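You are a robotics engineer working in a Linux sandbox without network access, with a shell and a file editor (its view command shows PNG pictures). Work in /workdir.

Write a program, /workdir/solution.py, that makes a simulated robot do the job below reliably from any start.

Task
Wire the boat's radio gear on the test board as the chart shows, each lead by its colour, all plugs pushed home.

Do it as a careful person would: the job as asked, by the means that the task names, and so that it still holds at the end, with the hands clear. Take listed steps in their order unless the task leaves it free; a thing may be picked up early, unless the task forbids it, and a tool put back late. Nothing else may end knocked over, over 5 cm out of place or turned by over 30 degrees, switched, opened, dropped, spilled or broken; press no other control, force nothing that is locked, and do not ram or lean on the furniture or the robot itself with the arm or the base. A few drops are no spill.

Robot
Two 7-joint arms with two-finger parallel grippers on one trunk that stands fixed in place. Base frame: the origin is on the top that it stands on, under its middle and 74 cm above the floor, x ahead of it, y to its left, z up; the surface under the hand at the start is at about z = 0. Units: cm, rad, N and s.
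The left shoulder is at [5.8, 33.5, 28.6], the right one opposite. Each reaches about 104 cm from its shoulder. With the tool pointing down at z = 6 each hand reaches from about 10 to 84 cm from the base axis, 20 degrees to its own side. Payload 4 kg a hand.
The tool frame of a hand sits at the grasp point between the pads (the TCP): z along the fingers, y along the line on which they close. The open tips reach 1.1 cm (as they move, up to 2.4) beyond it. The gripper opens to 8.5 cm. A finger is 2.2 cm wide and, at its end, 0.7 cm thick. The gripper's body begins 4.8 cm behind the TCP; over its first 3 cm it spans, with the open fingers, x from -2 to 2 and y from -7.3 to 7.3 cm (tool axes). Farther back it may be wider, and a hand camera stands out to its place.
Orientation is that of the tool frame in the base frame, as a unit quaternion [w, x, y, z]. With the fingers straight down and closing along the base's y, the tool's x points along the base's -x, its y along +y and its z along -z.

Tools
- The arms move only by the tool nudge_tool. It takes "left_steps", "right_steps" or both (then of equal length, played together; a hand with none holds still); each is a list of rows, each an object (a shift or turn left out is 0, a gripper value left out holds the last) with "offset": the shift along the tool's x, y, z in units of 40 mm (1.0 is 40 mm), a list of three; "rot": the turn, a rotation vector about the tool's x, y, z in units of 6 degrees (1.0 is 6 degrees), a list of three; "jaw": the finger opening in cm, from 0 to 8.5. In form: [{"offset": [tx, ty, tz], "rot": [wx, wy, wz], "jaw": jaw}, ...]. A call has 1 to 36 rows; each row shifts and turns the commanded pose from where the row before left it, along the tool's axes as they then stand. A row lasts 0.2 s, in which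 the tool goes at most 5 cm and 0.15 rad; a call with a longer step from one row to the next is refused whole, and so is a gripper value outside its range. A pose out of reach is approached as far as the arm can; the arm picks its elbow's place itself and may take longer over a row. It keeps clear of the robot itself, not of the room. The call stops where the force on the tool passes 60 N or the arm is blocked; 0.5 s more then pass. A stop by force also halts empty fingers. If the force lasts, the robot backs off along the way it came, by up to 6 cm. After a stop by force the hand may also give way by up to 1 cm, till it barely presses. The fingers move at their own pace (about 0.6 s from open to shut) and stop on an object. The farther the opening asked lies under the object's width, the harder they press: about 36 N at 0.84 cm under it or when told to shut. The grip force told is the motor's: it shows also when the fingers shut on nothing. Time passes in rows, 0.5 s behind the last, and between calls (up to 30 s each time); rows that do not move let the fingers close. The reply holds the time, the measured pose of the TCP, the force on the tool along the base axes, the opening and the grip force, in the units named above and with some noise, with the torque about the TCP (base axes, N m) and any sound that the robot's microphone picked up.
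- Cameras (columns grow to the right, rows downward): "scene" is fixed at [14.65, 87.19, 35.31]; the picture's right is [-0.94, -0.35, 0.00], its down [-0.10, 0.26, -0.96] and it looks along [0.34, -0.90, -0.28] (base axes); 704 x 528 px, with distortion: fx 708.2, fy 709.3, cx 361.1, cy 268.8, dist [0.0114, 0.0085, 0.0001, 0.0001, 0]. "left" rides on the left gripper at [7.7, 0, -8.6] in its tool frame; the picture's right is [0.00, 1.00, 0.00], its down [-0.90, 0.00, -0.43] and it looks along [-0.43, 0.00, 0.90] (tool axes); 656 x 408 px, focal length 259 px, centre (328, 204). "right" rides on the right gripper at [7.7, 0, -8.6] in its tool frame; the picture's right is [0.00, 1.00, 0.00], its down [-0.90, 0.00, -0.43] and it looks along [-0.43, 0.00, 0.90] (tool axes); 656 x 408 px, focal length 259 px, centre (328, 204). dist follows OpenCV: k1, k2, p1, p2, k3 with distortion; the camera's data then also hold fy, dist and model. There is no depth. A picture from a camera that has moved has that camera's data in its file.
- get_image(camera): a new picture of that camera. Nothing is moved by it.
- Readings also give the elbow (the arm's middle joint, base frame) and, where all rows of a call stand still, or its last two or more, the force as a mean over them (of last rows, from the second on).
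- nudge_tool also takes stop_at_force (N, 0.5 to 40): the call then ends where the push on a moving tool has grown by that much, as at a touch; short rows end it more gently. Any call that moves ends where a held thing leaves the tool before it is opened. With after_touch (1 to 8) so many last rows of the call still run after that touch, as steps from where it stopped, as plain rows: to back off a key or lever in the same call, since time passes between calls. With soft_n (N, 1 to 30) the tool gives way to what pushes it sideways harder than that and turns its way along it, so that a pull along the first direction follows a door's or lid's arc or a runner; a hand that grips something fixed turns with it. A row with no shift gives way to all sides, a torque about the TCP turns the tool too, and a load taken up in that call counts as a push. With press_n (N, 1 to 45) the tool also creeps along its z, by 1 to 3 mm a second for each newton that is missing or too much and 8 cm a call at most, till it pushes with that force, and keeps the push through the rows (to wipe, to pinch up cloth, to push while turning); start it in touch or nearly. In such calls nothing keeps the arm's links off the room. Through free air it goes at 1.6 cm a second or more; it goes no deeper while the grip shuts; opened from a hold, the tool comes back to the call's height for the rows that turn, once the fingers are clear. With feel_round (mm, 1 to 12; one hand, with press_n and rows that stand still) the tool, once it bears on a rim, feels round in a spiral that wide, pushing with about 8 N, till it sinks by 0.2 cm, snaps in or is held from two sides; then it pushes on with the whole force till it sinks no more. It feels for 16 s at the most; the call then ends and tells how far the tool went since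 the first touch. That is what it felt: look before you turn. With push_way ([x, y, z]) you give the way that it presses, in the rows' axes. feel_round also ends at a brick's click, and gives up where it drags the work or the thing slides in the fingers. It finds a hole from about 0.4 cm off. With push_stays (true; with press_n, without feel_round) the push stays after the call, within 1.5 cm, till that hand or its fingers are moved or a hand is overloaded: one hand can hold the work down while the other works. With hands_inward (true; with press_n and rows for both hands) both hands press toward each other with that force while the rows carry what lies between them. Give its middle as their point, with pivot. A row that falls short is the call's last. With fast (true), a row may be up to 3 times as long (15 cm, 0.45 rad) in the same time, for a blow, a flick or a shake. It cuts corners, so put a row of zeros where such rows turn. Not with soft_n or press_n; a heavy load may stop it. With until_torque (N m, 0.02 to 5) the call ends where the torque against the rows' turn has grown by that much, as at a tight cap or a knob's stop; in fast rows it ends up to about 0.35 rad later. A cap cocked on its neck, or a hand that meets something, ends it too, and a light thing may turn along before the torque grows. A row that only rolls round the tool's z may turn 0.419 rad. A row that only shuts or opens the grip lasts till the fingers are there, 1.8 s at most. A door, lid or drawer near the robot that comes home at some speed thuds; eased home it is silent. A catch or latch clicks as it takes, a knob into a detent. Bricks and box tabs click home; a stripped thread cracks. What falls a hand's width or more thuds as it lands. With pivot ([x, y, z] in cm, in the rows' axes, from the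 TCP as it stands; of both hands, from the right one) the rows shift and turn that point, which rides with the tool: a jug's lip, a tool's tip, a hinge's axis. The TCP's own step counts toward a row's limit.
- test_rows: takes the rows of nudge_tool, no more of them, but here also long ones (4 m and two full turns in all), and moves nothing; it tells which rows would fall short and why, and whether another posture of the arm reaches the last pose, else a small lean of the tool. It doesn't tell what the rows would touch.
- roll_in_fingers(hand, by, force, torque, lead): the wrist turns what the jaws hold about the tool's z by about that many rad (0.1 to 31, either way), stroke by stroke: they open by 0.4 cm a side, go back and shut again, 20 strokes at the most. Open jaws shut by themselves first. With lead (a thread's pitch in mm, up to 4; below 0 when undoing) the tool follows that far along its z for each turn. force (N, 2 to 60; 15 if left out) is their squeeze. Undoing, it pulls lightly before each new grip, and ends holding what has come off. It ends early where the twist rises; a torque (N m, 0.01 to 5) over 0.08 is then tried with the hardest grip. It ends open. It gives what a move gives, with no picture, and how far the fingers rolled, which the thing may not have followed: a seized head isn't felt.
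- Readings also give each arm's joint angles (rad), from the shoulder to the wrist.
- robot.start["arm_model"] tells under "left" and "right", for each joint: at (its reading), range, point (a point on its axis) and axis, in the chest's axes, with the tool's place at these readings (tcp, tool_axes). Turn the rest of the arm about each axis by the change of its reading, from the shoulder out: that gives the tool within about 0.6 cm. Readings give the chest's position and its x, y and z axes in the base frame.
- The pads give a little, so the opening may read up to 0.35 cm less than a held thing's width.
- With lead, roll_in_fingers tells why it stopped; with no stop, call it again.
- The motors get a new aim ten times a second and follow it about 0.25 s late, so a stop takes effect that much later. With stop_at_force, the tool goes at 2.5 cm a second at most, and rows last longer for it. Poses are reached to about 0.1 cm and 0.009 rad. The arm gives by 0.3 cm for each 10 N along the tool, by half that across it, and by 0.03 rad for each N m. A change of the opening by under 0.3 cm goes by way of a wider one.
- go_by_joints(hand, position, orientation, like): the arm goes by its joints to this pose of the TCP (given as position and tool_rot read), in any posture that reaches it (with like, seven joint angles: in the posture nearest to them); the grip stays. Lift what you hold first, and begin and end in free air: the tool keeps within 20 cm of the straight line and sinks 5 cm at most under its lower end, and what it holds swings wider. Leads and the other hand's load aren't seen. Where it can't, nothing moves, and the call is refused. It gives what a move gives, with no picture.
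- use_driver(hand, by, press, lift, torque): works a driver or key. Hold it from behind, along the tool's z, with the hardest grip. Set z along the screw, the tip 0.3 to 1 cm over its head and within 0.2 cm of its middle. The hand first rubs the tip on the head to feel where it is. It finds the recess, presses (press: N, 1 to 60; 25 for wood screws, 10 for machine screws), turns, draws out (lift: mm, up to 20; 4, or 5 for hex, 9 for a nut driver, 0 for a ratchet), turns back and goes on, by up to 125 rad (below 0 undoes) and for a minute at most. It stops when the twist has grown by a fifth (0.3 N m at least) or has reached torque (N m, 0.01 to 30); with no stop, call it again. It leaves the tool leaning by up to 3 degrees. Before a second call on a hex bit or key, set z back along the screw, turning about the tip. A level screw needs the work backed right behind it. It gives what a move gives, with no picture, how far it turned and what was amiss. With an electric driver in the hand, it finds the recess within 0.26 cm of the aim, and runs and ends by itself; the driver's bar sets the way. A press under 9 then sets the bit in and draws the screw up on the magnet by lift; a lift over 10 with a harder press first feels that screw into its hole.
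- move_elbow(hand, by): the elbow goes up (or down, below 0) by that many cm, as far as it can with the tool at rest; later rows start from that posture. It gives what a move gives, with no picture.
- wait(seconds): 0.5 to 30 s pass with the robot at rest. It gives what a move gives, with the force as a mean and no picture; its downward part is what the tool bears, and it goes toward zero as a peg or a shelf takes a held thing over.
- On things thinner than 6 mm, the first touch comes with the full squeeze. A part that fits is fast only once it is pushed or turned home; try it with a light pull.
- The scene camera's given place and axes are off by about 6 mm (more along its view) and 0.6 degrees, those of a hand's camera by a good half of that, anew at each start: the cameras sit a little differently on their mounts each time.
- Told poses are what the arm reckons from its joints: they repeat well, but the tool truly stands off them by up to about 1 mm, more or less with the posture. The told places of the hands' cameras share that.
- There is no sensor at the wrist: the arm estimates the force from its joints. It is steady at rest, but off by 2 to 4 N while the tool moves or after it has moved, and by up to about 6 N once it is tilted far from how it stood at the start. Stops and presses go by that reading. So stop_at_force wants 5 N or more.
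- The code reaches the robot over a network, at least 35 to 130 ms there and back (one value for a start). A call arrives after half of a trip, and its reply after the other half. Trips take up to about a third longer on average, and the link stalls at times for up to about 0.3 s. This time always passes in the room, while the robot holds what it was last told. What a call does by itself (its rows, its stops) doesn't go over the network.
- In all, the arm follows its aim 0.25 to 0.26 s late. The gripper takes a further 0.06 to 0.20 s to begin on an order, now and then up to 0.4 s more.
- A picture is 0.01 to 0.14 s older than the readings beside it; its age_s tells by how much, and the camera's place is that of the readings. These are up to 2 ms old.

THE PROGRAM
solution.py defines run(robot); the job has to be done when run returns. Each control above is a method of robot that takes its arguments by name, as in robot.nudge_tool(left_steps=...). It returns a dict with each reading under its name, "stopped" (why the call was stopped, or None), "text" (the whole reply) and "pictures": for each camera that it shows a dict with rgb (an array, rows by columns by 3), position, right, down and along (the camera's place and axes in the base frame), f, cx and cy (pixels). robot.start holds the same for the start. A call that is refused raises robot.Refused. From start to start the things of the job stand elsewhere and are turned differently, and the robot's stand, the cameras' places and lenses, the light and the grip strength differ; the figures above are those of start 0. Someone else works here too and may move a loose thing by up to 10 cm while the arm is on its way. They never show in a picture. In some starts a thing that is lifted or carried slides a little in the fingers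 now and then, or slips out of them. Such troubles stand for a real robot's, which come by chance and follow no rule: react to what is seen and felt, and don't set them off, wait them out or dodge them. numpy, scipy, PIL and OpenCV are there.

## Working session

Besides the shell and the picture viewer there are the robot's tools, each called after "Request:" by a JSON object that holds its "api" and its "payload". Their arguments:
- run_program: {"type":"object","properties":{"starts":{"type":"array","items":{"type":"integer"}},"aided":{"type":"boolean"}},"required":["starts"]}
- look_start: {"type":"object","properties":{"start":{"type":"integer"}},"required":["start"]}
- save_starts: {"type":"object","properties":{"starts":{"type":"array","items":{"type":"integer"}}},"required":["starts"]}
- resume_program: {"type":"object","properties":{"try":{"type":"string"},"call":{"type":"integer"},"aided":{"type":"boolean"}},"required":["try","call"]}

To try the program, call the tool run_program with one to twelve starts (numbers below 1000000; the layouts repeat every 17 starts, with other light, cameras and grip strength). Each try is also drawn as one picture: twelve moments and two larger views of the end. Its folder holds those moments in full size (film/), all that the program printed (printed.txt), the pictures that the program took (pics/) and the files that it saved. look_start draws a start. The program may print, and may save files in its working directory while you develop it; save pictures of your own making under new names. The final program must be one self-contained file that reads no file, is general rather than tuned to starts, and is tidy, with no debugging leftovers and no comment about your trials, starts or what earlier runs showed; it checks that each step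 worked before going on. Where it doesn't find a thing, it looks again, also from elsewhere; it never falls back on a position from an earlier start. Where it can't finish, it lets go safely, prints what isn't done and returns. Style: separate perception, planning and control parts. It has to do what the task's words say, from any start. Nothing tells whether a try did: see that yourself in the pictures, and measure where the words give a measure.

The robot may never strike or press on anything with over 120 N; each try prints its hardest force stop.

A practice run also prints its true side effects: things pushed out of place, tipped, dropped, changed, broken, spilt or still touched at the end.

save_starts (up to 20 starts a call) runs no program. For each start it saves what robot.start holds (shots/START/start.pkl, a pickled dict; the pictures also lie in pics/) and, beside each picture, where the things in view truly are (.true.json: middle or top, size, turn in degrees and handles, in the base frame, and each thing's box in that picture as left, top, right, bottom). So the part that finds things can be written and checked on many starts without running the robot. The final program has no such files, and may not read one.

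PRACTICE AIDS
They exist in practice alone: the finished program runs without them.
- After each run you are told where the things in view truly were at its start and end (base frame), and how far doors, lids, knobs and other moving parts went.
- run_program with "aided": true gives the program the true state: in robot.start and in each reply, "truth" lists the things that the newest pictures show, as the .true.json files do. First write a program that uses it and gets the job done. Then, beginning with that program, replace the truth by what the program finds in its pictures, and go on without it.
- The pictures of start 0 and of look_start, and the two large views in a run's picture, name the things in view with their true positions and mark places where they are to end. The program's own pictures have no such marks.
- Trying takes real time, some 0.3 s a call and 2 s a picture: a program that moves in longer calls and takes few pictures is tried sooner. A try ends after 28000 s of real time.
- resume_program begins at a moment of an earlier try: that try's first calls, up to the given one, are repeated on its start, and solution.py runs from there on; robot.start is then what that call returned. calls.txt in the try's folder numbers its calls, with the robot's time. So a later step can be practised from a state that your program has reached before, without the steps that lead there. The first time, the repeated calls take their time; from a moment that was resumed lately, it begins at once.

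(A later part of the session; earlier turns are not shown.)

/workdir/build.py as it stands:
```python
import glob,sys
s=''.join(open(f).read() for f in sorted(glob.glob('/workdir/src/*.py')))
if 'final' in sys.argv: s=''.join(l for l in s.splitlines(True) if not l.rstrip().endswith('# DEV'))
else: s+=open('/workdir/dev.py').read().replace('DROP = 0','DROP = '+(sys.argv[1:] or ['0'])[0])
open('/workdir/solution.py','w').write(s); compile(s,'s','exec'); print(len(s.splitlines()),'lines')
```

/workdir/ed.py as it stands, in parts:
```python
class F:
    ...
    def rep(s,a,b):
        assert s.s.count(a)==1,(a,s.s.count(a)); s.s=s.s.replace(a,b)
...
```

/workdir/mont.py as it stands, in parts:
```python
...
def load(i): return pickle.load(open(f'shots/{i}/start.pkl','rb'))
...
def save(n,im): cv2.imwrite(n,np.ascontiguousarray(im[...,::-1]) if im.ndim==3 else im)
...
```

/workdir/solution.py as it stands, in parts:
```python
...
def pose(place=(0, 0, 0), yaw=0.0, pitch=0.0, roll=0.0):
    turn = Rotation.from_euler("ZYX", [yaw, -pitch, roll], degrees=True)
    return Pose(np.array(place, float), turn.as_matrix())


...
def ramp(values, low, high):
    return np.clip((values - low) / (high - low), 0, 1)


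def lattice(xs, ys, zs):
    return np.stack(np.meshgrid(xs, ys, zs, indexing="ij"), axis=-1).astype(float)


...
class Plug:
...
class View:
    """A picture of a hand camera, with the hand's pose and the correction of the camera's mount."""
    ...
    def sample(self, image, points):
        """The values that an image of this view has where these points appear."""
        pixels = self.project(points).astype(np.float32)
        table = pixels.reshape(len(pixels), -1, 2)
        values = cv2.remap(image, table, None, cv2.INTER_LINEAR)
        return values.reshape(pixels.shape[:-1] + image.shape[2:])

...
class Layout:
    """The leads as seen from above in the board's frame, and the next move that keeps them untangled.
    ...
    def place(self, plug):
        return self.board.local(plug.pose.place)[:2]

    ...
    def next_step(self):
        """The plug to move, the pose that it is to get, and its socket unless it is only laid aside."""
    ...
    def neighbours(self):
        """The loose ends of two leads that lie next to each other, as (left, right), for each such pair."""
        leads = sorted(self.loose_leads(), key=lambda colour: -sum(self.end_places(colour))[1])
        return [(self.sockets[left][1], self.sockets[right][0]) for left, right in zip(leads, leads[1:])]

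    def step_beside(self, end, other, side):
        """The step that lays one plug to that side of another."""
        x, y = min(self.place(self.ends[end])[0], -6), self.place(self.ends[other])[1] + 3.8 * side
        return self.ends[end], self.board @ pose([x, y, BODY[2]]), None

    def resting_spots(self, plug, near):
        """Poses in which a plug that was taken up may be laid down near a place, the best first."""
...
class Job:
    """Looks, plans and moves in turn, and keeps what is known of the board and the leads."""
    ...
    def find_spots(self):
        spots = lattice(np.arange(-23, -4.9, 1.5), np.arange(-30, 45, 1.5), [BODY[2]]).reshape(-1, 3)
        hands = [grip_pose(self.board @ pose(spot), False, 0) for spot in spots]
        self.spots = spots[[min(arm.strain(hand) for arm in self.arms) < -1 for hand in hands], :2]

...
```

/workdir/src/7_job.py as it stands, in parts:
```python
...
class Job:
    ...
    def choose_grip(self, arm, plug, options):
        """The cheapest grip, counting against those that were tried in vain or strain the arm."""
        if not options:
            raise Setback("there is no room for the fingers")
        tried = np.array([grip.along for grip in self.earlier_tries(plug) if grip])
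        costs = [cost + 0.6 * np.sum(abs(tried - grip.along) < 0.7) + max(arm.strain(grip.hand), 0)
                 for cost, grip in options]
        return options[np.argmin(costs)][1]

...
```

View /workdir/v/b1.png

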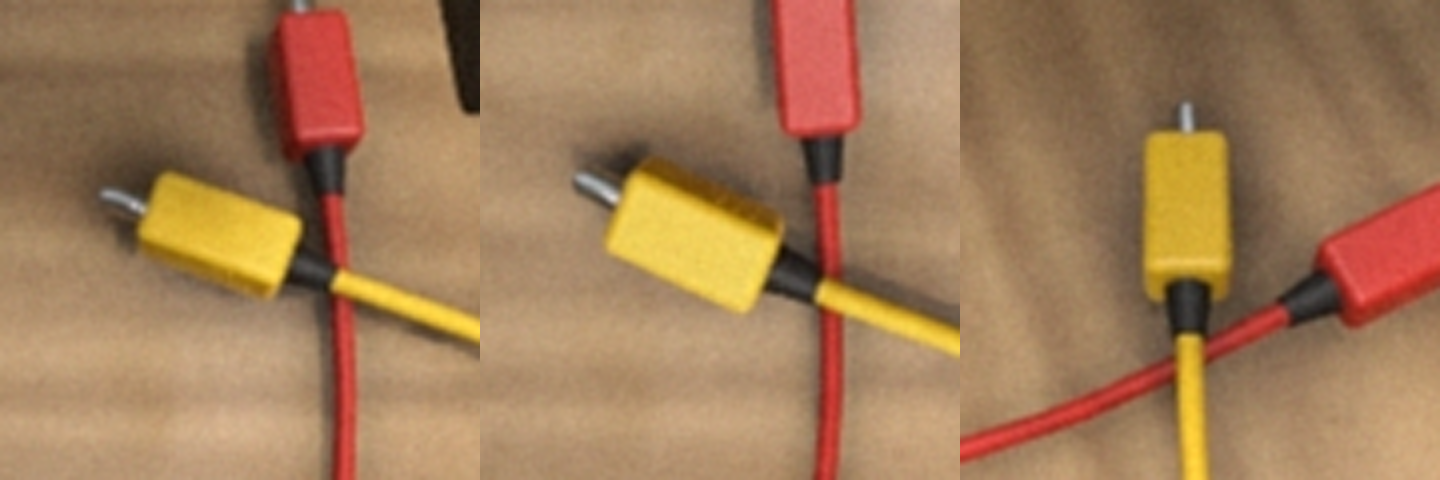

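```bash
cd /workdir && cat > /tmp/e.py <<'EOF'
import sys; sys.path.insert(0,'/workdir')
from ed import F
with F('src/7_job.py') as f:
    f.rep("0.6 * np.sum(abs(tried - grip.along) < 0.7)","0.7 * ramp(abs(tried - grip.along), 1.3, 0).sum()")
EOF
python3 /tmp/e.py && cp -r src src_018 && python3 build.py final; awk 'length>120' solution.py; grep -n "note(\|note_\|SCORES\|DEV\|truth\|open(\|pickle" solution.py; python3 -m pyflakes solution.py 2>&1 | head; python3 -c "import solution; print('imports')"; awk '/^def colour_map/,/^# Perception: plugs and cords/' solution.py
```

```text
1432 lines
python3.13: No module named pyflakes
imports
def colour_map(rgb):
    """How much each pixel is red, yellow, white, blue, black, shaded and green.

    Colours are judged against the bare wood nearby, which cancels exposure, cast and glare.
    """
    light = np.log(cv2.GaussianBlur(rgb, (0, 0), 0.7) + 8)
    light -= np.median(light[:len(light) // 2:3, ::3].reshape(-1, 3), axis=0)
    for reach in (12, 4):
        r, g, b = np.moveaxis(light, 2, 0)
        wood = (abs(r - g) < 0.11) & (abs(b - g) < 0.16) & (g > -0.7) & (g < 0.3)
        sums = np.dstack([light * wood[..., None], wood.astype(np.float32)])
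        sums = cv2.resize(sums, None, fx=0.25, fy=0.25, interpolation=cv2.INTER_AREA)
        sums = cv2.resize(cv2.GaussianBlur(sums, (0, 0), reach), light.shape[1::-1])
        light -= sums[..., :3] / (sums[..., 3:] + 0.01)
    r, g, b = np.moveaxis(light, 2, 0)
    red = ramp(r - g, 0.12, 0.45)
    green = ramp(g - r, 0.3, 0.5) * ramp(2 * g - r - b, 0.2, 0.35)
    yellow = ramp(2 * g - r - b + 0.5 * np.minimum(g, 0.4), 0.14, 0.5) * ramp(r - b, -0.05, 0.1)
    blue = ramp(b - r, 0.5, 0.9) * ramp(b, -0.9, -0.5) * (1 - green)
    white = ramp(b, 0.1, 0.5) * ramp(b - r, 0.05, 0.2) * (1 - blue)
    plain = (1 - red) * (1 - blue) * (1 - green)
    black = ramp(-r, 0.4, 0.9) * ramp(b - r, 0.0, 0.2) * plain
    shade = ramp(-r, 0.1, 0.6) * plain
    return np.dstack([red, yellow, white, blue, black, shade, green])


# ======================================================================================
# Perception: the board
# ======================================================================================

def rough_board(view):
    """The board's pose from the foot of the green battery's front face, or None."""
    green = (view.layer(GREEN) > 0.5).astype(np.uint8)
    outlines, _ = cv2.findContours(green, cv2.RETR_EXTERNAL, cv2.CHAIN_APPROX_NONE)
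    for outline in sorted(outlines, key=cv2.contourArea, reverse=True):
        if cv2.contourArea(outline) < 600:
            break
        points = view.on_level(outline[:, 0], BOARD_TOP) * [1, 1, 0]
        frames = [pose(yaw=yaw) for yaw in np.arange(-40, 40, 0.5)]
        frame = min(frames, key=lambda f: np.ptp(np.percentile(f.local(points)[:, 0], [2, 25])))
        points = frame.local(points)
        front = np.percentile(points[:, 0], 14)
        foot = points[points[:, 0] < front + 0.5, 1]
        if 11 < np.ptp(foot) < 17:
            return frame @ pose([front, (foot.min() + foot.max()) / 2 - BATTERY_MIDDLE, 0])
    return None


def find_socket(view, board, socket, search):
    """The pixel of an empty socket (a dark hole in a grey ring) near its expected place, or None."""
    step, radius = 0.02, SOCKETS[socket][1]
    mouth = socket_mouth(socket)
    sight = mouth - board.local(view.camera.place)
    if unit(sight)[0] < 0.22 or view.colours_at(board([mouth]))[0, VISIBLE] < 0.5:
        return None
    inner, outer = round((radius + 0.22) / step), round(search / step)
    span = np.arange(-inner - outer, inner + outer + 1) * step
    face = view.sample(view.rgb, board(mouth + lattice([0], span, span)[0])).min(axis=2)
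    distance = np.hypot(*np.mgrid[-inner:inner + 1, -inner:inner + 1]) * step
    scores = []
    for casing in (0.1, 0.5, 1.0):
        ring = np.select([distance < radius, distance < radius + 0.1], [0, 1], casing)
        ring = cv2.GaussianBlur(ring.astype(np.float32), (0, 0), 2.4, sigmaY=2.2)
        scores.append(cv2.matchTemplate(face, ring, cv2.TM_CCOEFF_NORMED))
    scores = np.max(scores, axis=0)
    offset = np.array(np.unravel_index(scores.argmax(), scores.shape)) - outer
    if scores.max() < 0.7 or abs(offset).max() == outer:
        return None
    return view.project(board(mouth + [0, *offset * step]))


def calibrate(views, rough):
    """Solve for the camera's mount and the board's pose from the sockets in several views.

    Gives (mount, board), or None if too few sockets agree.
    """
    leeway = np.array([0.4, 0.4, 0.5, 0.007, 0.007, 0.007, 3.0, 3.0, 0.1, 0.003, 0.001, 0.1])

    def apply(values):
        for view in views:
            view.camera = view.told @ small_move(values[:6])
        return rough @ small_move(values[6:])

    def misfit(values):
        board = apply(values)
        errors = [view.project(board(socket_mouth(socket))) - pixel for view, socket, pixel in sightings]
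        return np.concatenate([np.ravel(errors) / 0.4, values / leeway / 2])

    def sight(values, search):
        board = apply(values)
        return [(view, socket, pixel) for view in views for socket in SOCKETS
                if (pixel := find_socket(view, board, socket, search)) is not None]

    guesses = [np.array([0] * 6 + [x, y] + [0] * 4, float) for x in (0, -0.9, 0.9, -1.8, 1.8) for y in (0, -1.2, 1.2)]
    values = max(guesses, key=lambda guess: len(sight(guess, 1.1)))
    for search in (1.3, 0.9, 0.4):
        sightings = sight(values, search)
        if len(sightings) < 5:
            return None
        for loss in ("soft_l1", "cauchy"):
            values = least_squares(misfit, values, loss=loss, x_scale=leeway).x
    errors = np.linalg.norm(misfit(values)[:-12].reshape(-1, 2), axis=1)
    agreeing = [view for (view, _, _), error in zip(sightings, errors) if error < 3]
    if len(agreeing) < 10 or len(set(agreeing)) < 4:
        return None
    return small_move(values[:6]), apply(values)


# ======================================================================================
# Perception: the chart
# ======================================================================================

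CHART_STAND = pose([9.5, 0, 0], pitch=-29)      # about where the chart leans, in the board's frame
CHART_PIXEL = 0.1
BOX_WIDTH = 12.4
BOX_ASIDE = 13.3                                # from the name of a lead to the boxes at its ends
PORT_BELOW = 2.3                                # from a unit's name to the name of its socket


@functools.cache
def lettering(text):
    """Pictures of a line of bold capitals in the middle of a box, in all likely sizes."""
    ink, end = np.zeros((90, 700), np.uint8), 0
    for letter in text:
        cv2.putText(ink, letter, (end + 10, 70), cv2.FONT_HERSHEY_SIMPLEX, 2, 255, 7)
        end += {" ": 17, "T": 36}.get(letter, cv2.getTextSize(letter, cv2.FONT_HERSHEY_SIMPLEX, 2, 1)[0][0])
    x, y, width, height = cv2.boundingRect(ink)
    ink, pictures = ink[y:y + height, x:x + width].astype(np.float32), []
    for tall, stretch in itertools.product(np.geomspace(0.95, 2.2, 28), (1.15, 1.28)):
        size = round(tall * stretch * width / height / CHART_PIXEL), round(tall / CHART_PIXEL)
        spare = round(BOX_WIDTH / CHART_PIXEL) - size[0]
        if spare >= 0:
            line = cv2.resize(ink, size, interpolation=cv2.INTER_AREA)
            pictures.append(strokes(np.pad(line, ((2, 2), (spare // 2, spare - spare // 2))), 1.2))
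    return pictures


def strokes(ink, blur):
    """Smoothed ink in which the upright strokes stand out over rules and bars."""
    return cv2.GaussianBlur(ink, (0, 0), blur) - 0.7 * cv2.blur(ink, (21, 1))


def match_text(ink, text):
    """How well a line of text matches the ink at best, and the row and column of its middle there."""
    matches = []
    for line in lettering(text):
        _, score, _, (column, row) = cv2.minMaxLoc(cv2.matchTemplate(ink, line, cv2.TM_CCOEFF_NORMED))
        matches.append((score, row + len(line) // 2, column + line.shape[1] // 2))
    return max(matches)


def read_box(ink, row, column):
    """The socket that a box of the chart names, or None if it is in doubt."""
    size = round((BOX_WIDTH + 2.4) / CHART_PIXEL), round(3.4 / CHART_PIXEL)
    lines = [cv2.getRectSubPix(ink, size, (column, row + below / CHART_PIXEL)) for below in (0, PORT_BELOW)]
    ranking = sorted((sum(match_text(*pair)[0] for pair in zip(lines, socket)), socket) for socket in SOCKETS)
    (second, _), (first, socket) = ranking[-2:]
    return socket if first > max(1.1, second + 0.02) else None


def read_chart(view, board):
    """The colour of the lead that the chart gives to each socket, or None if it is not legible."""
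    sheet = lattice([0], np.arange(44, -34, -CHART_PIXEL), np.arange(34, 0, -CHART_PIXEL))[0].swapaxes(0, 1)
    grey = view.sample(view.rgb, (board @ CHART_STAND)(sheet)).mean(axis=2) + 5
    ink = strokes(1 - grey / cv2.morphologyEx(grey, cv2.MORPH_CLOSE, np.ones((15, 15))), 0.7)
    wiring = {}
    for colour in COLOURS:
        score, row, column = match_text(ink, f"{colour.upper()} LEAD")
        if score < 0.5:
            return None
        for side in (-1, 1):
            wiring[read_box(ink, row, column + side * BOX_ASIDE / CHART_PIXEL)] = colour
    return wiring if None not in wiring and len(wiring) == 2 * len(COLOURS) else None


# ======================================================================================
# Perception: plugs and cords
```

```bash
cd /workdir && awk '/^# Planning: which plug next/,/^# Planning: how to take a plug/' solution.py; python3 - <<'EOF'
import ast,re
s=open('/workdir/solution.py').read(); t=ast.parse(s)
names=[n.name for n in ast.walk(t) if isinstance(n,(ast.FunctionDef,ast.ClassDef))]+re.findall(r'^\s*([A-Z_]{3,})\b',s,re.M)
print('used once:',sorted({n for n in names if len(re.findall(r'\b'+n+r'\b',s))<2}))
EOF
```

```text
# Planning: which plug next, and where to
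# ======================================================================================

def loop_clearance(places, sockets, length):
    """How far places of the board's frame are outside the loop that a lead makes between its sockets."""
    one, other = (SOCKETS[socket][0] for socket in sockets)
    radius = abs(one - other) / 2
    legs = BODY[0] - BOOT_END + 1 + (length - np.pi * radius) / 2
    return np.hypot(np.minimum(places[..., 0] + legs, 0), places[..., 1] - (one + other) / 2) - radius


def dragged(places, socket, length):
    """Where plugs at these places are pulled to when their lead's other plug is taken to this socket."""
    bend = np.array([-0.4 * length, SOCKETS[socket][0]])
    distances = np.linalg.norm(places - bend, axis=-1, keepdims=True)
    return bend + unit(places - bend) * np.minimum(distances, 0.8 * length)


def enclosure(left, right, places, margin=3.0):
    """How much places are within, or by a margin beside, the U of a loose lead with its plugs at the other two."""
    x, y = places[..., 0], places[..., 1]
    return (ramp(left[..., 1] + margin - y, -1, 1) * ramp(y - right[..., 1] + margin, -1, 1)
            * ramp(np.maximum(left[..., 0], right[..., 0]) + margin - x, -2, 0)
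            * ramp(x - (left[..., 0] + right[..., 0]) / 2, -18, -14))


class Layout:
    """The leads as seen from above in the board's frame, and the next move that keeps them untangled.

    A plug that is lifted out of another lead's loop links the two cords.  So the leads are wired
    one after the other, and plugs that lie where an earlier lead's loop will be, or would be dragged
    into it by their own cord, are first laid aside.
    """

    TANGLE = 4.0                                # the cost of a likely tangle
    MOVE = 0.5                                  # the cost of laying a plug aside

    def __init__(self, board, wiring, seated, loose, clutter, spots, history):
        self.board, self.seated, self.spots, self.history = board, frozenset(seated), spots, history
        self.sockets, self.ends = {}, {}
        for colour in COLOURS:
            self.sockets[colour] = [socket for socket in SOCKETS if wiring.get(socket) == colour]
            plugs = sorted((plug for plug in loose if plug.colour == colour),
                           key=lambda plug: board.local(plug.pose([BOOT_END, 0, 0]))[1])
            for socket in self.sockets[colour]:
                if socket in seated or plugs:
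                    self.ends[socket] = Plug(colour, seat_pose(board, socket)) if socket in seated else plugs.pop()
        self.spot_costs = {colour: self.rate_spots(colour, *clutter) for colour in COLOURS}

    def rate_spots(self, colour, points, layers):
        """The cost of laying a lead's plug on each spot: by other leads, far back or where it has been before."""
        others = self.board.local(points[(layers != COLOURS.index(colour)) & (layers != BLACK)])
        shunned = [self.place(plug) for plug in self.history if plug.colour == colour]
        return (2 * ramp(nearest(self.spots - [0.5, 0], others), 4.5, 1) + 2 * self.enclosed(colour, self.spots)
                + 0.02 * abs(self.spots[:, 0] + 7) + 0.5 * ramp(nearest(self.spots, shunned), 3, 1))

    def place(self, plug):
        return self.board.local(plug.pose.place)[:2]

    def loose_ends(self, colour):
        return [socket for socket in self.sockets[colour] if socket in self.ends and socket not in self.seated]

    def loose_leads(self):
        return [colour for colour in COLOURS if len(self.loose_ends(colour)) == 2]

    def end_places(self, colour):
        """Where a lead's left and right plugs are, or None unless both are known."""
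        if all(socket in self.ends for socket in self.sockets[colour]):
            return [self.place(self.ends[socket]) for socket in self.sockets[colour]]
        return None

    def enclosed(self, colour, places):
        """How much places are within the loose leads of other colours."""
        return sum(enclosure(*self.end_places(other), places) for other in self.loose_leads() if other != colour)

    def strangers(self, colour):
        """Where the loose plugs of the other leads are."""
        return [self.place(self.ends[end]) for other in COLOURS if other != colour for end in self.loose_ends(other)]

    def pinned(self, colour):
        """How much other leads lie across a loose lead."""
        return sum(enclosure(*self.end_places(colour), place, margin=0.5) for place in self.strangers(colour))

    def reluctance(self, plug):
        """The cost of going for a plug that has given trouble, or may lie under another loose lead."""
        here = self.place(plug)
        earlier = [self.place(each) for each in self.history if each.colour == plug.colour]
        failures = sum(np.linalg.norm(place - here) < 2 for place in earlier)
        return 0.8 * max(0, failures - 1) + 0.4 * max(0, len(earlier) - 5) + 0.3 * self.enclosed(plug.colour, here)

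    def awkwardness(self, colour, left, right):
        """How badly a lead would lie with its plugs at these places."""
        span = left - right
        narrow = ramp(span[..., 1], 7.5, 2)
        crossed = ramp(span[..., 1], 3.8, 2.5)
        skewed = ramp(abs(span[..., 0]), 4, 12)
        stretched = ramp(np.linalg.norm(span, axis=-1) / CORD_LENGTH[colour], 0.6, 1.0)
        over_plugs = sum(enclosure(left, right, place) for place in self.strangers(colour))
        return narrow + 1.5 * crossed + 0.3 * skewed + stretched + over_plugs

    def clearance(self, places, colour):
        return loop_clearance(places, self.sockets[colour], CORD_LENGTH[colour])

    def link_cost(self, *colours):
        """The cost of linking two leads: the farther apart their sockets are, the harder the cords pull."""
        lefts, rights = zip(*([SOCKETS[socket][0] for socket in self.sockets[colour]] for colour in colours))
        return self.TANGLE * max(1, (max(rights) - min(lefts)) / 3.5)

    def end_risk(self, socket, places, earlier, safe, unsafe):
        """The cost of a lead's end lying at these places, or being dragged from them, in other leads' loops."""
        colour = self.ends[socket].colour
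        other_end = next(each for each in self.sockets[colour] if each != socket)
        later = places if other_end in self.seated else dragged(places, other_end, CORD_LENGTH[colour])
        clearances = {other: self.clearance(np.array([places, later]), other).min(axis=0) for other in earlier}
        return np.max([self.link_cost(colour, other) * ramp(clearance, safe, unsafe)
                       for other, clearance in clearances.items()], axis=0)

    def leading_move(self, colour, goals):
        """Of the goals for a lead's ends, the (socket, goal) to begin with: the one that spreads the ends."""
        def spread(socket):
            outward = 1 if socket == self.sockets[colour][0] else -1
            plug = self.ends[socket]
            return outward * (goals[socket][1] - self.place(plug)[1]) - 10 * self.reluctance(plug)

        socket = max(goals, key=spread)
        return socket, goals[socket]

    def make_way(self, colour, earlier):
        """The cost of keeping a lead out of these other leads' loops, and the spots for the ends that must move."""
        loose = self.loose_ends(colour)
        risks = [self.end_risk(socket, self.place(self.ends[socket]), earlier, 3.4, 2.2) for socket in loose]
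        if len(loose) < 2 or not any(risks):
            return sum(risks), {}
        places, costs = [], []
        for socket, risk in zip(loose, risks):
            here = self.place(self.ends[socket])
            cost = self.MOVE + self.reluctance(self.ends[socket]) + self.spot_costs[colour]
            cost += np.interp(np.linalg.norm(self.spots - here, axis=1), (0, 16, 80), (0, 0.5, 10))
            cost += self.end_risk(socket, self.spots, earlier, 5, 3)
            places.append(np.vstack([here, self.spots]))
            costs.append(np.concatenate([[risk], cost]))
        left, right = places[0][:, None], places[1][None]
        astride = np.any([self.clearance((left + right) / 2, other) < 0 for other in earlier], axis=0)
        tangle = self.awkwardness(colour, left, right) + astride + self.pinned(colour)
        tangle[0, 0] = 0
        total = costs[0][:, None] + costs[1][None] + self.TANGLE * tangle
        choice = np.unravel_index(total.argmin(), total.shape)
        return total.min(), {socket: self.spots[k - 1] for socket, k in zip(loose, choice) if k}

    def next_step(self):
        """The plug to move, the pose that it is to get, and its socket unless it is only laid aside."""
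        make_way = functools.cache(self.make_way)
        options = []
        for order in itertools.permutations(colour for colour in COLOURS if self.loose_ends(colour)):
            first = order[0]
            ways = {colour: make_way(colour, frozenset(order[:k])) for k, colour in enumerate(order) if k}
            in_the_way = [colour for colour in ways if ways[colour][1] and make_way(colour, frozenset([first]))[1]]
            if in_the_way:
                socket, spot = self.leading_move(in_the_way[0], ways[in_the_way[0]][1])
                step = self.ends[socket], self.board @ pose([*spot, BODY[2]]), None
            else:
                socket, _ = self.leading_move(first, {each: socket_mouth(each) for each in self.loose_ends(first)})
                step = self.ends[socket], seat_pose(self.board, socket), socket
            begun = any(each in self.seated for each in self.sockets[first])
            cost = sum(cost for cost, _ in ways.values()) + self.reluctance(step[0])
            options.append((cost - 0.4 * begun + (self.end_places(first) is None), step))
        return min(options, key=lambda option: option[0])[1] if options else None

    def neighbours(self):
        """The loose ends of two leads that lie next to each other, as (left, right), for each such pair."""
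        leads = sorted(self.loose_leads(), key=lambda colour: -sum(self.end_places(colour))[1])
        return [(self.sockets[left][1], self.sockets[right][0]) for left, right in zip(leads, leads[1:])]

    def step_beside(self, end, other, side):
        """The step that lays one plug to that side of another."""
        x, y = min(self.place(self.ends[end])[0], -6), self.place(self.ends[other])[1] + 3.8 * side
        return self.ends[end], self.board @ pose([x, y, BODY[2]]), None

    def resting_spots(self, plug, near):
        """Poses in which a plug that was taken up may be laid down near a place, the best first."""
        cost = self.spot_costs[plug.colour] + 0.12 * np.linalg.norm(self.spots - self.board.local(near)[:2], axis=1)
        if self.end_places(plug.colour):
            ends = [self.spots if self.ends[socket] is plug else self.place(self.ends[socket])
                    for socket in self.sockets[plug.colour]]
            cost += 2 * self.awkwardness(plug.colour, *ends)
        return [self.board @ pose([*self.spots[k], BODY[2]]) for k in np.argsort(cost)]


# ======================================================================================
# Planning: how to take a plug
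used once: ['__call__', '__matmul__', 'run']
```

```bash
cd /workdir && cat > /tmp/fz.py <<'EOF'
import sys,pickle,time; sys.path.insert(0,'/workdir')
from solution import *
W={('BATTERY','OUT'):'red',('CONTROLLER','BATT'):'red',('CONTROLLER','MOTOR'):'yellow',('MOTOR','IN'):'yellow',('CONTROLLER','SIGNAL'):'white',('RECEIVER','CH2'):'white',('RECEIVER','CH1'):'blue',('SERVO','IN'):'blue'}
class Rb: start=pickle.load(open('/workdir/shots/0/start.pkl','rb'))
rng=np.random.default_rng(0); job=Job(Rb); b=job.board=pose([44.5,2,0]); job.find_spots(); n=0; worst=0
for _ in range(400):
    seated={s for s in W if rng.random()<.3}
    loose=[Plug(W[s],b@pose([rng.uniform(-25,-2),rng.uniform(-30,35),.7],rng.uniform(-180,180))) for s in W if s not in seated and rng.random()<.85]
    k=rng.choice([0,200]); P=b(rng.uniform([-28,-35,0],[-1,50,2],(k,3))); L=rng.integers(0,5,k)
    t=time.time(); lay=Layout(b,W,seated,loose,(P,L),job.spots,[p for p in loose if rng.random()<.3]); st=lay.next_step(); worst=max(worst,time.time()-t)
    assert (st is None)==(not loose)
    if st: lay.resting_spots(st[0],st[1].place); n+=1
    for l,r in lay.neighbours(): lay.step_beside(l,r,1)
print('ok',n,'slowest %.2fs'%worst)
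EOF
python3 /tmp/fz.py; md5sum solution.py
```

```text
ok 400 slowest 1.10s
25351a56dd8e086d88de9c2ea2eb0d43  solution.py
```

Request:
{"api": "run_program", "payload": {"starts": [400,401,402,403,404,405,406,407,408,409,410,411]}}

```text
start 400: the program ran to its end; ended at 531 s after 275 calls; force stops 0; side effects: none; picture: runs/019_start400/film.png
truly, at the start (base frame, cm): red lead middle [23.6, -1.4, 0.6]; red plug middle [27.7, 8.7, 0.7], turned -46.0 degrees; red plug middle [33.4, 1.7, 0.7], turned -45.0 degrees; yellow lead middle [22.9, 20.9, 0.3]; yellow plug middle [31.9, 26.5, 0.7], turned -84.0 degrees; yellow plug middle [32.9, 17.5, 0.7], turned -84.0 degrees; white lead middle [21.8, -7.6, 0.3]; white plug middle [33.5, -8.6, 0.7], turned -125.0 degrees; white plug middle [26.4, -18.3, 0.7], turned -126.0 degrees; blue lead middle [20.3, -33.0, 0.3]; blue plug middle [29.9, -28.1, 0.7], turned -87.0 degrees; blue plug middle [30.3, -37.0, 0.7], turned -87.0 degrees; wiring chart middle [59.4, -0.8, 13.3], turned -91.0 degrees; lantern glazing middle [33.0, -52.5, 2.0], turned -90.0 degrees; chimney pot middle [41.0, -55.5, 0.9], turned -90.0 degrees
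truly, at the end (base frame, cm): red lead middle [28.7, 11.0, 1.5]; red plug middle [38.2, 15.0, 3.0], turned -90.0 degrees; red plug middle [38.2, 7.0, 3.0], turned -90.0 degrees; yellow lead middle [28.9, -2.2, 1.5]; yellow plug middle [38.2, 3.5, 3.0], turned -90.0 degrees; yellow plug middle [38.2, -8.0, 3.0], turned -90.0 degrees; white lead middle [29.2, -9.5, 1.4]; white plug middle [38.4, 0.0, 3.0], turned -90.0 degrees; white plug middle [38.4, -19.0, 3.0], turned -90.0 degrees; blue lead middle [29.0, -22.6, 1.5]; blue plug middle [38.4, -15.7, 3.0], turned -90.0 degrees; blue plug middle [38.4, -29.8, 3.0], turned -90.0 degrees; wiring chart middle [59.4, -0.8, 13.3], turned -91.0 degrees; lantern glazing middle [33.0, -52.5, 2.0], turned -90.0 degrees

start 401: the program ran to its end; ended at 565 s after 318 calls; force stops 0; side effects: none; picture: runs/019_start401/film.png
truly, at the start (base frame, cm): red lead middle [26.7, 12.4, 0.3]; red plug middle [36.9, 15.2, 0.7], turned -100.0 degrees; red plug middle [35.4, 6.3, 0.7], turned -100.0 degrees; yellow lead middle [29.0, 27.3, 0.3]; yellow plug middle [39.3, 29.7, 0.7], turned -102.0 degrees; yellow plug middle [37.5, 20.9, 0.7], turned -102.0 degrees; white lead middle [26.6, -8.1, 0.3]; white plug middle [34.7, 0.3, 0.7], turned -75.0 degrees; white plug middle [37.8, -11.2, 0.7], turned -75.0 degrees; blue lead middle [19.8, -14.4, 0.4]; blue plug middle [29.2, -9.0, 0.7], turned -84.0 degrees; blue plug middle [30.0, -18.0, 0.7], turned -84.0 degrees; wiring chart middle [64.6, -0.3, 13.3], turned -90.0 degrees
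truly, at the end (base frame, cm): red lead middle [33.7, 16.1, 1.5]; red plug middle [43.2, 20.0, 3.0], turned -90.0 degrees; red plug middle [43.2, 12.0, 3.0], turned -90.0 degrees; yellow lead middle [33.9, 2.8, 1.5]; yellow plug middle [43.2, 8.5, 3.0], turned -90.0 degrees; yellow plug middle [43.2, -3.0, 3.0], turned -90.0 degrees; white lead middle [34.2, -4.5, 1.5]; white plug middle [43.4, 5.0, 3.0], turned -90.0 degrees; white plug middle [43.4, -14.0, 3.0], turned -90.0 degrees; blue lead middle [34.0, -17.7, 1.5]; blue plug middle [43.4, -10.7, 3.0], turned -91.0 degrees; blue plug middle [43.4, -24.8, 3.0], turned -90.0 degrees; wiring chart middle [64.6, -0.3, 13.3], turned -90.0 degrees; lantern glazing middle [38.0, -47.5, 2.0], turned -90.0 degrees

start 402: the program ran to its end; ended at 522 s after 294 calls; force stops 0; side effects: none; picture: runs/019_start402/film.png
truly, at the start (base frame, cm): red lead middle [19.4, 13.1, 0.4]; red plug middle [27.6, 19.9, 0.7], turned -76.0 degrees; red plug middle [29.8, 11.1, 0.7], turned -76.0 degrees; yellow lead middle [25.5, 21.6, 0.3]; yellow plug middle [35.4, 25.4, 0.7], turned -94.0 degrees; yellow plug middle [34.8, 16.4, 0.7], turned -94.0 degrees; white lead middle [21.5, -0.1, 0.3]; white plug middle [32.9, 2.4, 0.7], turned -108.0 degrees; white plug middle [29.1, -9.0, 0.7], turned -108.0 degrees; blue lead middle [19.0, -26.0, 0.3]; blue plug middle [25.9, -17.7, 0.7], turned -64.0 degrees; blue plug middle [29.9, -25.9, 0.7], turned -64.0 degrees; wiring chart middle [58.7, 9.4, 13.3], turned -91.0 degrees; lantern glazing middle [33.0, -42.5, 2.0], turned -90.0 degrees
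truly, at the end (base frame, cm): red lead middle [28.7, 21.0, 1.5]; red plug middle [38.2, 25.0, 3.0], turned -90.0 degrees; red plug middle [38.2, 17.0, 3.0], turned -90.0 degrees; yellow lead middle [28.8, 7.8, 1.5]; yellow plug middle [38.2, 13.5, 3.0], turned -90.0 degrees; yellow plug middle [38.2, 2.0, 3.0], turned -90.0 degrees; white lead middle [29.2, 0.6, 1.4]; white plug middle [38.4, 10.0, 3.0], turned -90.0 degrees; white plug middle [38.4, -9.0, 3.0], turned -90.0 degrees; blue lead middle [29.0, -12.7, 1.5]; blue plug middle [38.4, -5.7, 3.0], turned -90.0 degrees; blue plug middle [38.4, -19.8, 3.0], turned -90.0 degrees; wiring chart middle [58.7, 9.4, 13.3], turned -91.0 degrees; lantern glazing middle [33.0, -42.5, 2.0], turned -90.0 degrees

start 403: the program ran to its end; ended at 492 s after 275 calls; force stops 0; side effects: none; picture: runs/019_start403/film.png
truly, at the start (base frame, cm): red lead middle [24.6, 2.2, 0.3]; red plug middle [34.1, 6.9, 0.7], turned -89.0 degrees; red plug middle [34.3, -2.1, 0.7], turned -89.0 degrees; yellow lead middle [29.2, 17.5, 0.3]; yellow plug middle [38.5, 22.5, 0.7], turned -87.0 degrees; yellow plug middle [39.0, 13.5, 0.7], turned -87.0 degrees; white lead middle [24.9, -16.7, 0.3]; white plug middle [31.2, -6.8, 0.7], turned -64.0 degrees; white plug middle [36.5, -17.6, 0.7], turned -64.0 degrees; blue lead middle [27.2, -27.5, 0.3]; blue plug middle [38.0, -27.1, 0.7], turned -112.0 degrees; blue plug middle [34.6, -35.4, 0.7], turned -112.0 degrees; wiring chart middle [64.5, -3.7, 13.3], turned -89.0 degrees; lantern glazing middle [38.0, -52.5, 2.0], turned -90.0 degrees; chimney pot middle [46.0, -55.5, 0.9], turned -90.0 degrees
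truly, at the end (base frame, cm): red lead middle [33.7, 11.0, 1.5]; red plug middle [43.2, 15.0, 3.0], turned -90.0 degrees; red plug middle [43.2, 7.0, 3.0], turned -90.0 degrees; yellow lead middle [33.9, -2.3, 1.5]; yellow plug middle [43.2, 3.5, 3.0], turned -90.0 degrees; yellow plug middle [43.2, -8.0, 3.0], turned -90.0 degrees; white lead middle [34.2, -9.5, 1.4]; white plug middle [43.4, 0.0, 3.0], turned -90.0 degrees; white plug middle [43.4, -19.0, 3.0], turned -90.0 degrees; blue lead middle [34.0, -22.7, 1.6]; blue plug middle [43.4, -15.7, 3.0], turned -90.0 degrees; blue plug middle [43.4, -29.8, 3.0], turned -90.0 degrees; wiring chart middle [64.5, -3.7, 13.3], turned -89.0 degrees; lantern glazing middle [38.0, -52.5, 2.0], turned -90.0 degrees

start 404: the program ran to its end; ended at 510 s after 272 calls; force stops 0; side effects: none; picture: runs/019_start404/film.png
truly, at the start (base frame, cm): red lead middle [28.0, 1.8, 0.3]; red plug middle [37.0, 7.5, 0.7], turned -83.0 degrees; red plug middle [38.1, -1.4, 0.7], turned -83.0 degrees; yellow lead middle [28.4, 21.9, 0.3]; yellow plug middle [38.9, 22.9, 0.7], turned -110.0 degrees; yellow plug middle [35.9, 14.4, 0.7], turned -110.0 degrees; white lead middle [17.2, -5.0, 0.3]; white plug middle [27.2, 1.1, 0.7], turned -89.0 degrees; white plug middle [27.3, -10.9, 0.7], turned -89.0 degrees; blue lead middle [22.7, -22.8, 0.3]; blue plug middle [30.3, -15.2, 0.7], turned -69.0 degrees; blue plug middle [33.5, -23.6, 0.7], turned -69.0 degrees; wiring chart middle [63.9, -4.0, 13.3], turned -90.0 degrees; lantern glazing middle [38.0, -52.5, 2.0], turned -90.0 degrees; chimney pot middle [46.0, -55.5, 0.9], turned -90.0 degrees; wide tower ring middle [28.0, -52.0, 1.6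], turned -90.0 degrees
truly, at the end (base frame, cm): red lead middle [33.7, 10.9, 1.5]; red plug middle [43.2, 15.0, 3.0], turned -90.0 degrees; red plug middle [43.2, 7.0, 3.0], turned -90.0 degrees; yellow lead middle [33.9, -2.2, 1.5]; yellow plug middle [43.2, 3.5, 3.0], turned -90.0 degrees; yellow plug middle [43.2, -8.0, 3.0], turned -90.0 degrees; white lead middle [34.2, -9.5, 1.5]; white plug middle [43.4, 0.0, 3.0], turned -90.0 degrees; white plug middle [43.4, -19.0, 3.0], turned -90.0 degrees; blue lead middle [34.0, -22.7, 1.5]; blue plug middle [43.4, -15.7, 3.0], turned -90.0 degrees; blue plug middle [43.4, -29.8, 3.0], turned -90.0 degrees; wiring chart middle [63.9, -4.0, 13.3], turned -90.0 degrees; lantern glazing middle [38.0, -52.5, 2.0], turned -90.0 degrees

start 405: the program ran to its end; ended at 551 s after 327 calls; force stops 0; side effects: none; picture: runs/019_start405/film.png
truly, at the start (base frame, cm): red lead middle [27.9, 18.4, 0.4]; red plug middle [38.5, 17.7, 0.7], turned -118.0 degrees; red plug middle [34.1, 9.8, 0.7], turned -119.0 degrees; yellow lead middle [28.6, 25.2, 0.4]; yellow plug middle [35.1, 33.5, 0.7], turned -62.0 degrees; yellow plug middle [39.3, 25.5, 0.7], turned -64.0 degrees; white lead middle [26.3, -2.3, 0.3]; white plug middle [36.7, 3.1, 0.7], turned -93.0 degrees; white plug middle [35.9, -8.9, 0.7], turned -93.0 degrees; blue lead middle [27.5, -17.8, 0.3]; blue plug middle [36.9, -12.5, 0.7], turned -85.0 degrees; blue plug middle [37.6, -21.4, 0.7], turned -85.0 degrees; wiring chart middle [64.0, 0.2, 13.3], turned -90.0 degrees
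truly, at the end (base frame, cm): red lead middle [33.7, 20.9, 1.5]; red plug middle [43.2, 25.0, 3.0], turned -90.0 degrees; red plug middle [43.2, 17.0, 3.0], turned -90.0 degrees; yellow lead middle [33.9, 7.7, 1.5]; yellow plug middle [43.2, 13.5, 3.0], turned -90.0 degrees; yellow plug middle [43.2, 2.0, 3.0], turned -90.0 degrees; white lead middle [34.2, 0.5, 1.4]; white plug middle [43.4, 10.0, 3.0], turned -90.0 degrees; white plug middle [43.4, -9.0, 3.0], turned -90.0 degrees; blue lead middle [34.0, -12.7, 1.5]; blue plug middle [43.4, -5.7, 3.0], turned -90.0 degrees; blue plug middle [43.4, -19.8, 3.0], turned -90.0 degrees; wiring chart middle [64.0, 0.2, 13.3], turned -90.0 degrees; lantern glazing middle [38.0, -42.5, 2.0], turned -90.0 degrees
The yellow lead needs another look: stopped in row 11 (left hand): the force on the tool changed by as much as was asked; the commanded pose now lies on the row's line, as far along as the tool got.

start 406: the program ran to its end; ended at 485 s after 274 calls; force stops 0; side effects: none; picture: runs/019_start406/film.png
truly, at the start (base frame, cm): red lead middle [30.4, 13.1, 0.3]; red plug middle [39.9, 17.8, 0.7], turned -89.0 degrees; red plug middle [40.1, 8.8, 0.7], turned -89.0 degrees; yellow lead middle [28.6, 28.0, 0.3]; yellow plug middle [38.3, 32.1, 0.7], turned -92.0 degrees; yellow plug middle [37.9, 23.1, 0.7], turned -92.0 degrees; white lead middle [18.9, 7.9, 0.3]; white plug middle [30.0, 11.7, 0.7], turned -101.0 degrees; white plug middle [27.6, 0.0, 0.7], turned -101.0 degrees; blue lead middle [24.9, -18.3, 0.3]; blue plug middle [33.9, -12.5, 0.7], turned -82.0 degrees; blue plug middle [35.3, -21.4, 0.7], turned -82.0 degrees; wiring chart middle [63.8, 10.5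, 13.3], turned -89.0 degrees; lantern glazing middle [38.0, -42.5, 2.0], turned -90.0 degrees
truly, at the end (base frame, cm): red lead middle [33.7, 20.9, 1.5]; red plug middle [43.2, 25.0, 3.0], turned -90.0 degrees; red plug middle [43.2, 17.0, 3.0], turned -90.0 degrees; yellow lead middle [33.8, 7.9, 1.5]; yellow plug middle [43.2, 13.5, 3.0], turned -90.0 degrees; yellow plug middle [43.2, 2.0, 3.0], turned -90.0 degrees; white lead middle [34.2, 0.5, 1.4]; white plug middle [43.4, 10.0, 3.0], turned -90.0 degrees; white plug middle [43.4, -9.0, 3.0], turned -90.0 degrees; blue lead middle [34.0, -12.7, 1.5]; blue plug middle [43.4, -5.7, 3.0], turned -90.0 degrees; blue plug middle [43.4, -19.8, 3.0], turned -90.0 degrees; wiring chart middle [63.8, 10.5, 13.3], turned -89.0 degrees; lantern glazing middle [38.0, -42.5, 2.0], turned -90.0 degrees

start 407: the program ran to its end; ended at 464 s after 258 calls; force stops 0; side effects: none; picture: runs/019_start407/film.png
truly, at the start (base frame, cm): red lead middle [25.0, 13.5, 0.3]; red plug middle [34.2, 18.9, 0.7], turned -85.0 degrees; red plug middle [35.0, 9.9, 0.7], turned -85.0 degrees; yellow lead middle [19.6, 18.0, 0.4]; yellow plug middle [28.9, 23.2, 0.7], turned -85.0 degrees; yellow plug middle [29.5, 14.2, 0.7], turned -86.0 degrees; white lead middle [20.6, -1.3, 0.3]; white plug middle [30.6, 4.8, 0.7], turned -90.0 degrees; white plug middle [30.7, -7.2, 0.7], turned -90.0 degrees; blue lead middle [26.2, -15.3, 0.3]; blue plug middle [36.7, -17.6, 0.7], turned -127.0 degrees; blue plug middle [31.4, -24.8, 0.7], turned -127.0 degrees; wiring chart middle [63.4, 1.3, 13.3], turned -89.0 degrees
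truly, at the end (base frame, cm): red lead middle [33.7, 21.1, 1.5]; red plug middle [43.2, 25.0, 3.0], turned -90.0 degrees; red plug middle [43.2, 17.0, 3.0], turned -90.0 degrees; yellow lead middle [33.9, 7.7, 1.5]; yellow plug middle [43.2, 13.5, 3.0], turned -90.0 degrees; yellow plug middle [43.2, 2.0, 3.0], turned -90.0 degrees; white lead middle [34.2, 0.5, 1.4]; white plug middle [43.4, 10.0, 3.0], turned -90.0 degrees; white plug middle [43.4, -9.0, 3.0], turned -89.0 degrees; blue lead middle [34.0, -12.6, 1.5]; blue plug middle [43.4, -5.7, 3.0], turned -90.0 degrees; blue plug middle [43.4, -19.8, 3.0], turned -90.0 degrees; wiring chart middle [63.4, 1.3, 13.3], turned -89.0 degrees; lantern glazing middle [38.0, -42.5, 2.0], turned -90.0 degrees

start 408: the program ran to its end; ended at 623 s after 334 calls; force stops 0; side effects: none; picture: runs/019_start408/film.png
truly, at the start (base frame, cm): red lead middle [29.0, 14.0, 0.3]; red plug middle [38.3, 19.2, 0.7], turned -86.0 degrees; red plug middle [38.9, 10.2, 0.7], turned -86.0 degrees; yellow lead middle [25.7, 31.0, 0.3]; yellow plug middle [35.9, 33.9, 0.7], turned -99.0 degrees; yellow plug middle [34.4, 25.0, 0.7], turned -99.0 degrees; white lead middle [22.5, -4.8, 0.4]; white plug middle [31.5, 3.1, 0.7], turned -78.0 degrees; white plug middle [33.2, -8.5, 0.7], turned -75.0 degrees; blue lead middle [23.6, -12.7, 0.4]; blue plug middle [34.1, -14.6, 0.7], turned -123.0 degrees; blue plug middle [29.5, -21.7, 0.7], turned -123.0 degrees; wiring chart middle [63.7, 17.3, 13.3], turned -91.0 degrees; lantern glazing middle [38.0, -42.5, 2.0], turned -90.0 degrees; wide tower ring middle [28.0, -42.0, 1.6], turned -90.0 degrees; chimney pot middle [46.0, -45.5, 0.9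], turned -90.0 degrees
truly, at the end (base frame, cm): red lead middle [33.7, 21.1, 1.5]; red plug middle [43.2, 25.0, 3.0], turned -90.0 degrees; red plug middle [43.2, 17.0, 3.0], turned -90.0 degrees; yellow lead middle [33.8, 7.8, 1.5]; yellow plug middle [43.2, 13.5, 3.0], turned -90.0 degrees; yellow plug middle [43.2, 2.0, 3.0], turned -90.0 degrees; white lead middle [34.2, 0.5, 1.4]; white plug middle [43.4, 10.0, 3.0], turned -90.0 degrees; white plug middle [43.4, -9.0, 3.0], turned -90.0 degrees; blue lead middle [34.0, -12.7, 1.5]; blue plug middle [43.4, -5.7, 3.0], turned -90.0 degrees; blue plug middle [43.4, -19.8, 3.0], turned -90.0 degrees; wiring chart middle [63.7, 17.3, 13.3], turned -91.0 degrees; lantern glazing middle [38.0, -42.5, 2.0], turned -90.0 degrees

start 409: the program ran to its end; ended at 820 s after 425 calls; force stops 0; side effects: none; picture: runs/019_start409/film.png
truly, at the start (base frame, cm): red lead middle [28.2, 14.7, 0.3]; red plug middle [38.6, 16.8, 0.7], turned -104.0 degrees; red plug middle [36.4, 8.1, 0.7], turned -104.0 degrees; yellow lead middle [27.6, 26.8, 0.3]; yellow plug middle [36.4, 32.6, 0.7], turned -82.0 degrees; yellow plug middle [37.7, 23.7, 0.7], turned -82.0 degrees; white lead middle [26.9, -2.7, 0.3]; white plug middle [36.9, 3.3, 0.7], turned -90.0 degrees; white plug middle [36.9, -8.7, 0.7], turned -90.0 degrees; blue lead middle [23.0, -20.9, 0.3]; blue plug middle [32.7, -16.0, 0.7], turned -88.0 degrees; blue plug middle [33.1, -25.0, 0.7], turned -88.0 degrees; wiring chart middle [64.0, 0.1, 13.3], turned -91.0 degrees; lantern glazing middle [38.0, -42.5, 2.0], turned -90.0 degrees
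truly, at the end (base frame, cm): red lead middle [35.1, 16.9, 2.4]; red plug middle [43.1, 24.9, 3.0], turned -87.0 degrees; red plug middle [43.2, 17.0, 3.0], turned -89.0 degrees; yellow lead middle [37.0, 9.9, 2.4]; yellow plug middle [43.1, 13.5, 2.9], turned -30.0 degrees; yellow plug middle [43.2, 2.0, 3.0], turned -91.0 degrees; white lead middle [34.2, 0.5, 1.4]; white plug middle [43.4, 10.0, 3.0], turned -90.0 degrees; white plug middle [43.4, -9.0, 3.0], turned -90.0 degrees; blue lead middle [34.0, -12.7, 1.5]; blue plug middle [43.4, -5.7, 3.0], turned -90.0 degrees; blue plug middle [43.4, -19.8, 3.0], turned -90.0 degrees; wiring chart middle [64.0, 0.1, 13.3], turned -91.0 degrees; lantern glazing middle [38.0, -42.5, 2.0], turned -90.0 degrees
The yellow lead needs another look: a pose was out of reach.
The yellow lead needs another look: a pose was out of reach.
The yellow lead needs another look: there is no room for the fingers.
The yellow lead needs another look: the fingers did not close on the plug.
The yellow lead needs another look: the fingers did not close on the plug.

start 410: the program ran to its end; ended at 420 s after 236 calls; force stops 0; side effects: none; picture: runs/019_start410/film.png
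truly, at the start (base frame, cm): red lead middle [28.3, 12.6, 0.3]; red plug middle [38.0, 16.7, 0.7], turned -92.0 degrees; red plug middle [37.6, 7.7, 0.7], turned -92.0 degrees; yellow lead middle [23.4, 22.8, 0.4]; yellow plug middle [34.0, 22.6, 0.7], turned -116.0 degrees; yellow plug middle [30.0, 14.5, 0.7], turned -117.0 degrees; white lead middle [21.3, -3.7, 0.3]; white plug middle [33.0, -4.2, 0.7], turned -123.0 degrees; white plug middle [26.4, -14.3, 0.7], turned -123.0 degrees; blue lead middle [24.5, -25.8, 0.3]; blue plug middle [35.1, -23.5, 0.7], turned -103.0 degrees; blue plug middle [33.1, -32.3, 0.7], turned -103.0 degrees; wiring chart middle [64.2, -6.2, 13.3], turned -90.0 degrees; lantern glazing middle [38.0, -52.5, 2.0], turned -90.0 degrees
truly, at the end (base frame, cm): red lead middle [33.7, 10.9, 1.5]; red plug middle [43.2, 15.0, 3.0], turned -90.0 degrees; red plug middle [43.2, 7.0, 3.0], turned -90.0 degrees; yellow lead middle [33.8, -2.3, 1.7]; yellow plug middle [43.1, 3.5, 3.1], turned -90.0 degrees; yellow plug middle [43.2, -8.0, 3.0], turned -90.0 degrees; white lead middle [34.2, -9.5, 1.4]; white plug middle [43.4, 0.0, 3.0], turned -90.0 degrees; white plug middle [43.4, -19.0, 3.0], turned -90.0 degrees; blue lead middle [34.0, -22.7, 1.5]; blue plug middle [43.4, -15.7, 3.0], turned -90.0 degrees; blue plug middle [43.4, -29.8, 3.0], turned -90.0 degrees; wiring chart middle [64.2, -6.2, 13.3], turned -90.0 degrees; lantern glazing middle [38.0, -52.5, 2.0], turned -90.0 degrees

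start 411: the program ran to its end; ended at 473 s after 259 calls; force stops 0; side effects: none; picture: runs/019_start411/film.png
truly, at the start (base frame, cm): red lead middle [29.0, 29.5, 0.3]; red plug middle [39.5, 33.1, 0.7], turned -95.0 degrees; red plug middle [37.3, 22.2, 0.7], turned -106.0 degrees; yellow lead middle [28.3, 34.4, 0.4]; yellow plug middle [37.1, 38.6, 0.7], turned -92.0 degrees; yellow plug middle [38.6, 31.4, 0.7], turned -85.0 degrees; white lead middle [28.1, 5.7, 0.3]; white plug middle [39.7, 7.1, 0.7], turned -114.0 degrees; white plug middle [34.8, -3.9, 0.7], turned -114.0 degrees; blue lead middle [21.2, -16.3, 0.3]; blue plug middle [30.7, -11.1, 0.7], turned -86.0 degrees; blue plug middle [31.3, -20.1, 0.7], turned -86.0 degrees; wiring chart middle [63.2, 13.3, 13.3], turned -90.0 degrees
truly, at the end (base frame, cm): red lead middle [33.7, 26.0, 1.5]; red plug middle [43.2, 30.0, 3.0], turned -90.0 degrees; red plug middle [43.2, 22.0, 3.0], turned -90.0 degrees; yellow lead middle [33.8, 12.7, 1.5]; yellow plug middle [43.2, 18.5, 3.0], turned -90.0 degrees; yellow plug middle [43.2, 7.0, 3.0], turned -90.0 degrees; white lead middle [34.2, 5.5, 1.4]; white plug middle [43.4, 15.0, 3.0], turned -90.0 degrees; white plug middle [43.4, -4.0, 3.0], turned -90.0 degrees; blue lead middle [34.0, -7.7, 1.5]; blue plug middle [43.4, -0.7, 3.0], turned -90.0 degrees; blue plug middle [43.4, -14.8, 3.0], turned -90.0 degrees; wiring chart middle [63.2, 13.3, 13.3], turned -90.0 degrees; lantern glazing middle [38.0, -37.5, 2.0], turned -90.0 degrees
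```

```bash
cd /workdir; ls runs/019_start409 runs/019_start409/pics | head -20; cat > top2.py <<'EOF'
"""top-down mosaics of the surveys of a run without logs: python3 top2.py run face y from to"""
import sys,glob,json,cv2,numpy as np
from PIL import Image
from solution import View,pose,lattice
d='runs/'+sys.argv[1]; b=pose([float(sys.argv[2]),float(sys.argv[3]),0]); fs=sorted(glob.glob(d+'/pics/*.json'),key=lambda f:int(f.split('/')[-1].split('_')[0]))
fs=[f for f in fs if 'true' not in f]
def view(f):
    j=json.load(open(f)); j['rgb']=np.array(Image.open(glob.glob(f[:-4]+'[pj][np]g')[0]).convert('RGB')); return View(j,pose(),pose())
ims=[]
for f,g in zip(fs,fs[1:]):
    if 'left' in f and 'right' in g:
        L,R=view(f),view(g)
        if abs(L.camera.place[2]-R.camera.place[2])<1 and L.camera.place[2]>30:
            G=b(lattice(np.arange(3,-30,-.13),np.arange(38,-10,-.13),[.8]))[:,:,0]
            im=L.sample(L.rgb,G).astype(np.uint8); cv2.putText(im,f.split('/')[-1][:-5],(3,248),0,.45,(255,255,255)); ims.append(im)
ims=ims[int(sys.argv[4]):int(sys.argv[5])]; ims+=[0*ims[0]]*(-len(ims)%4)
Image.fromarray(np.vstack([np.hstack(ims[k:k+4]) for k in range(0,len(ims),4)])).save('v/a.png')
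EOF
python3 top2.py 019_start409 44.5 2 0 24
```

```text
runs/019_start409:
calls.txt
film
film.png
pics
printed.txt
solution.py

runs/019_start409/pics:
000_left.json
000_left.png
000_right.json
000_right.png
000_scene.json
000_scene.png
008_left.json
008_left.png
012_left.json
012_left.png
014_left.json
```

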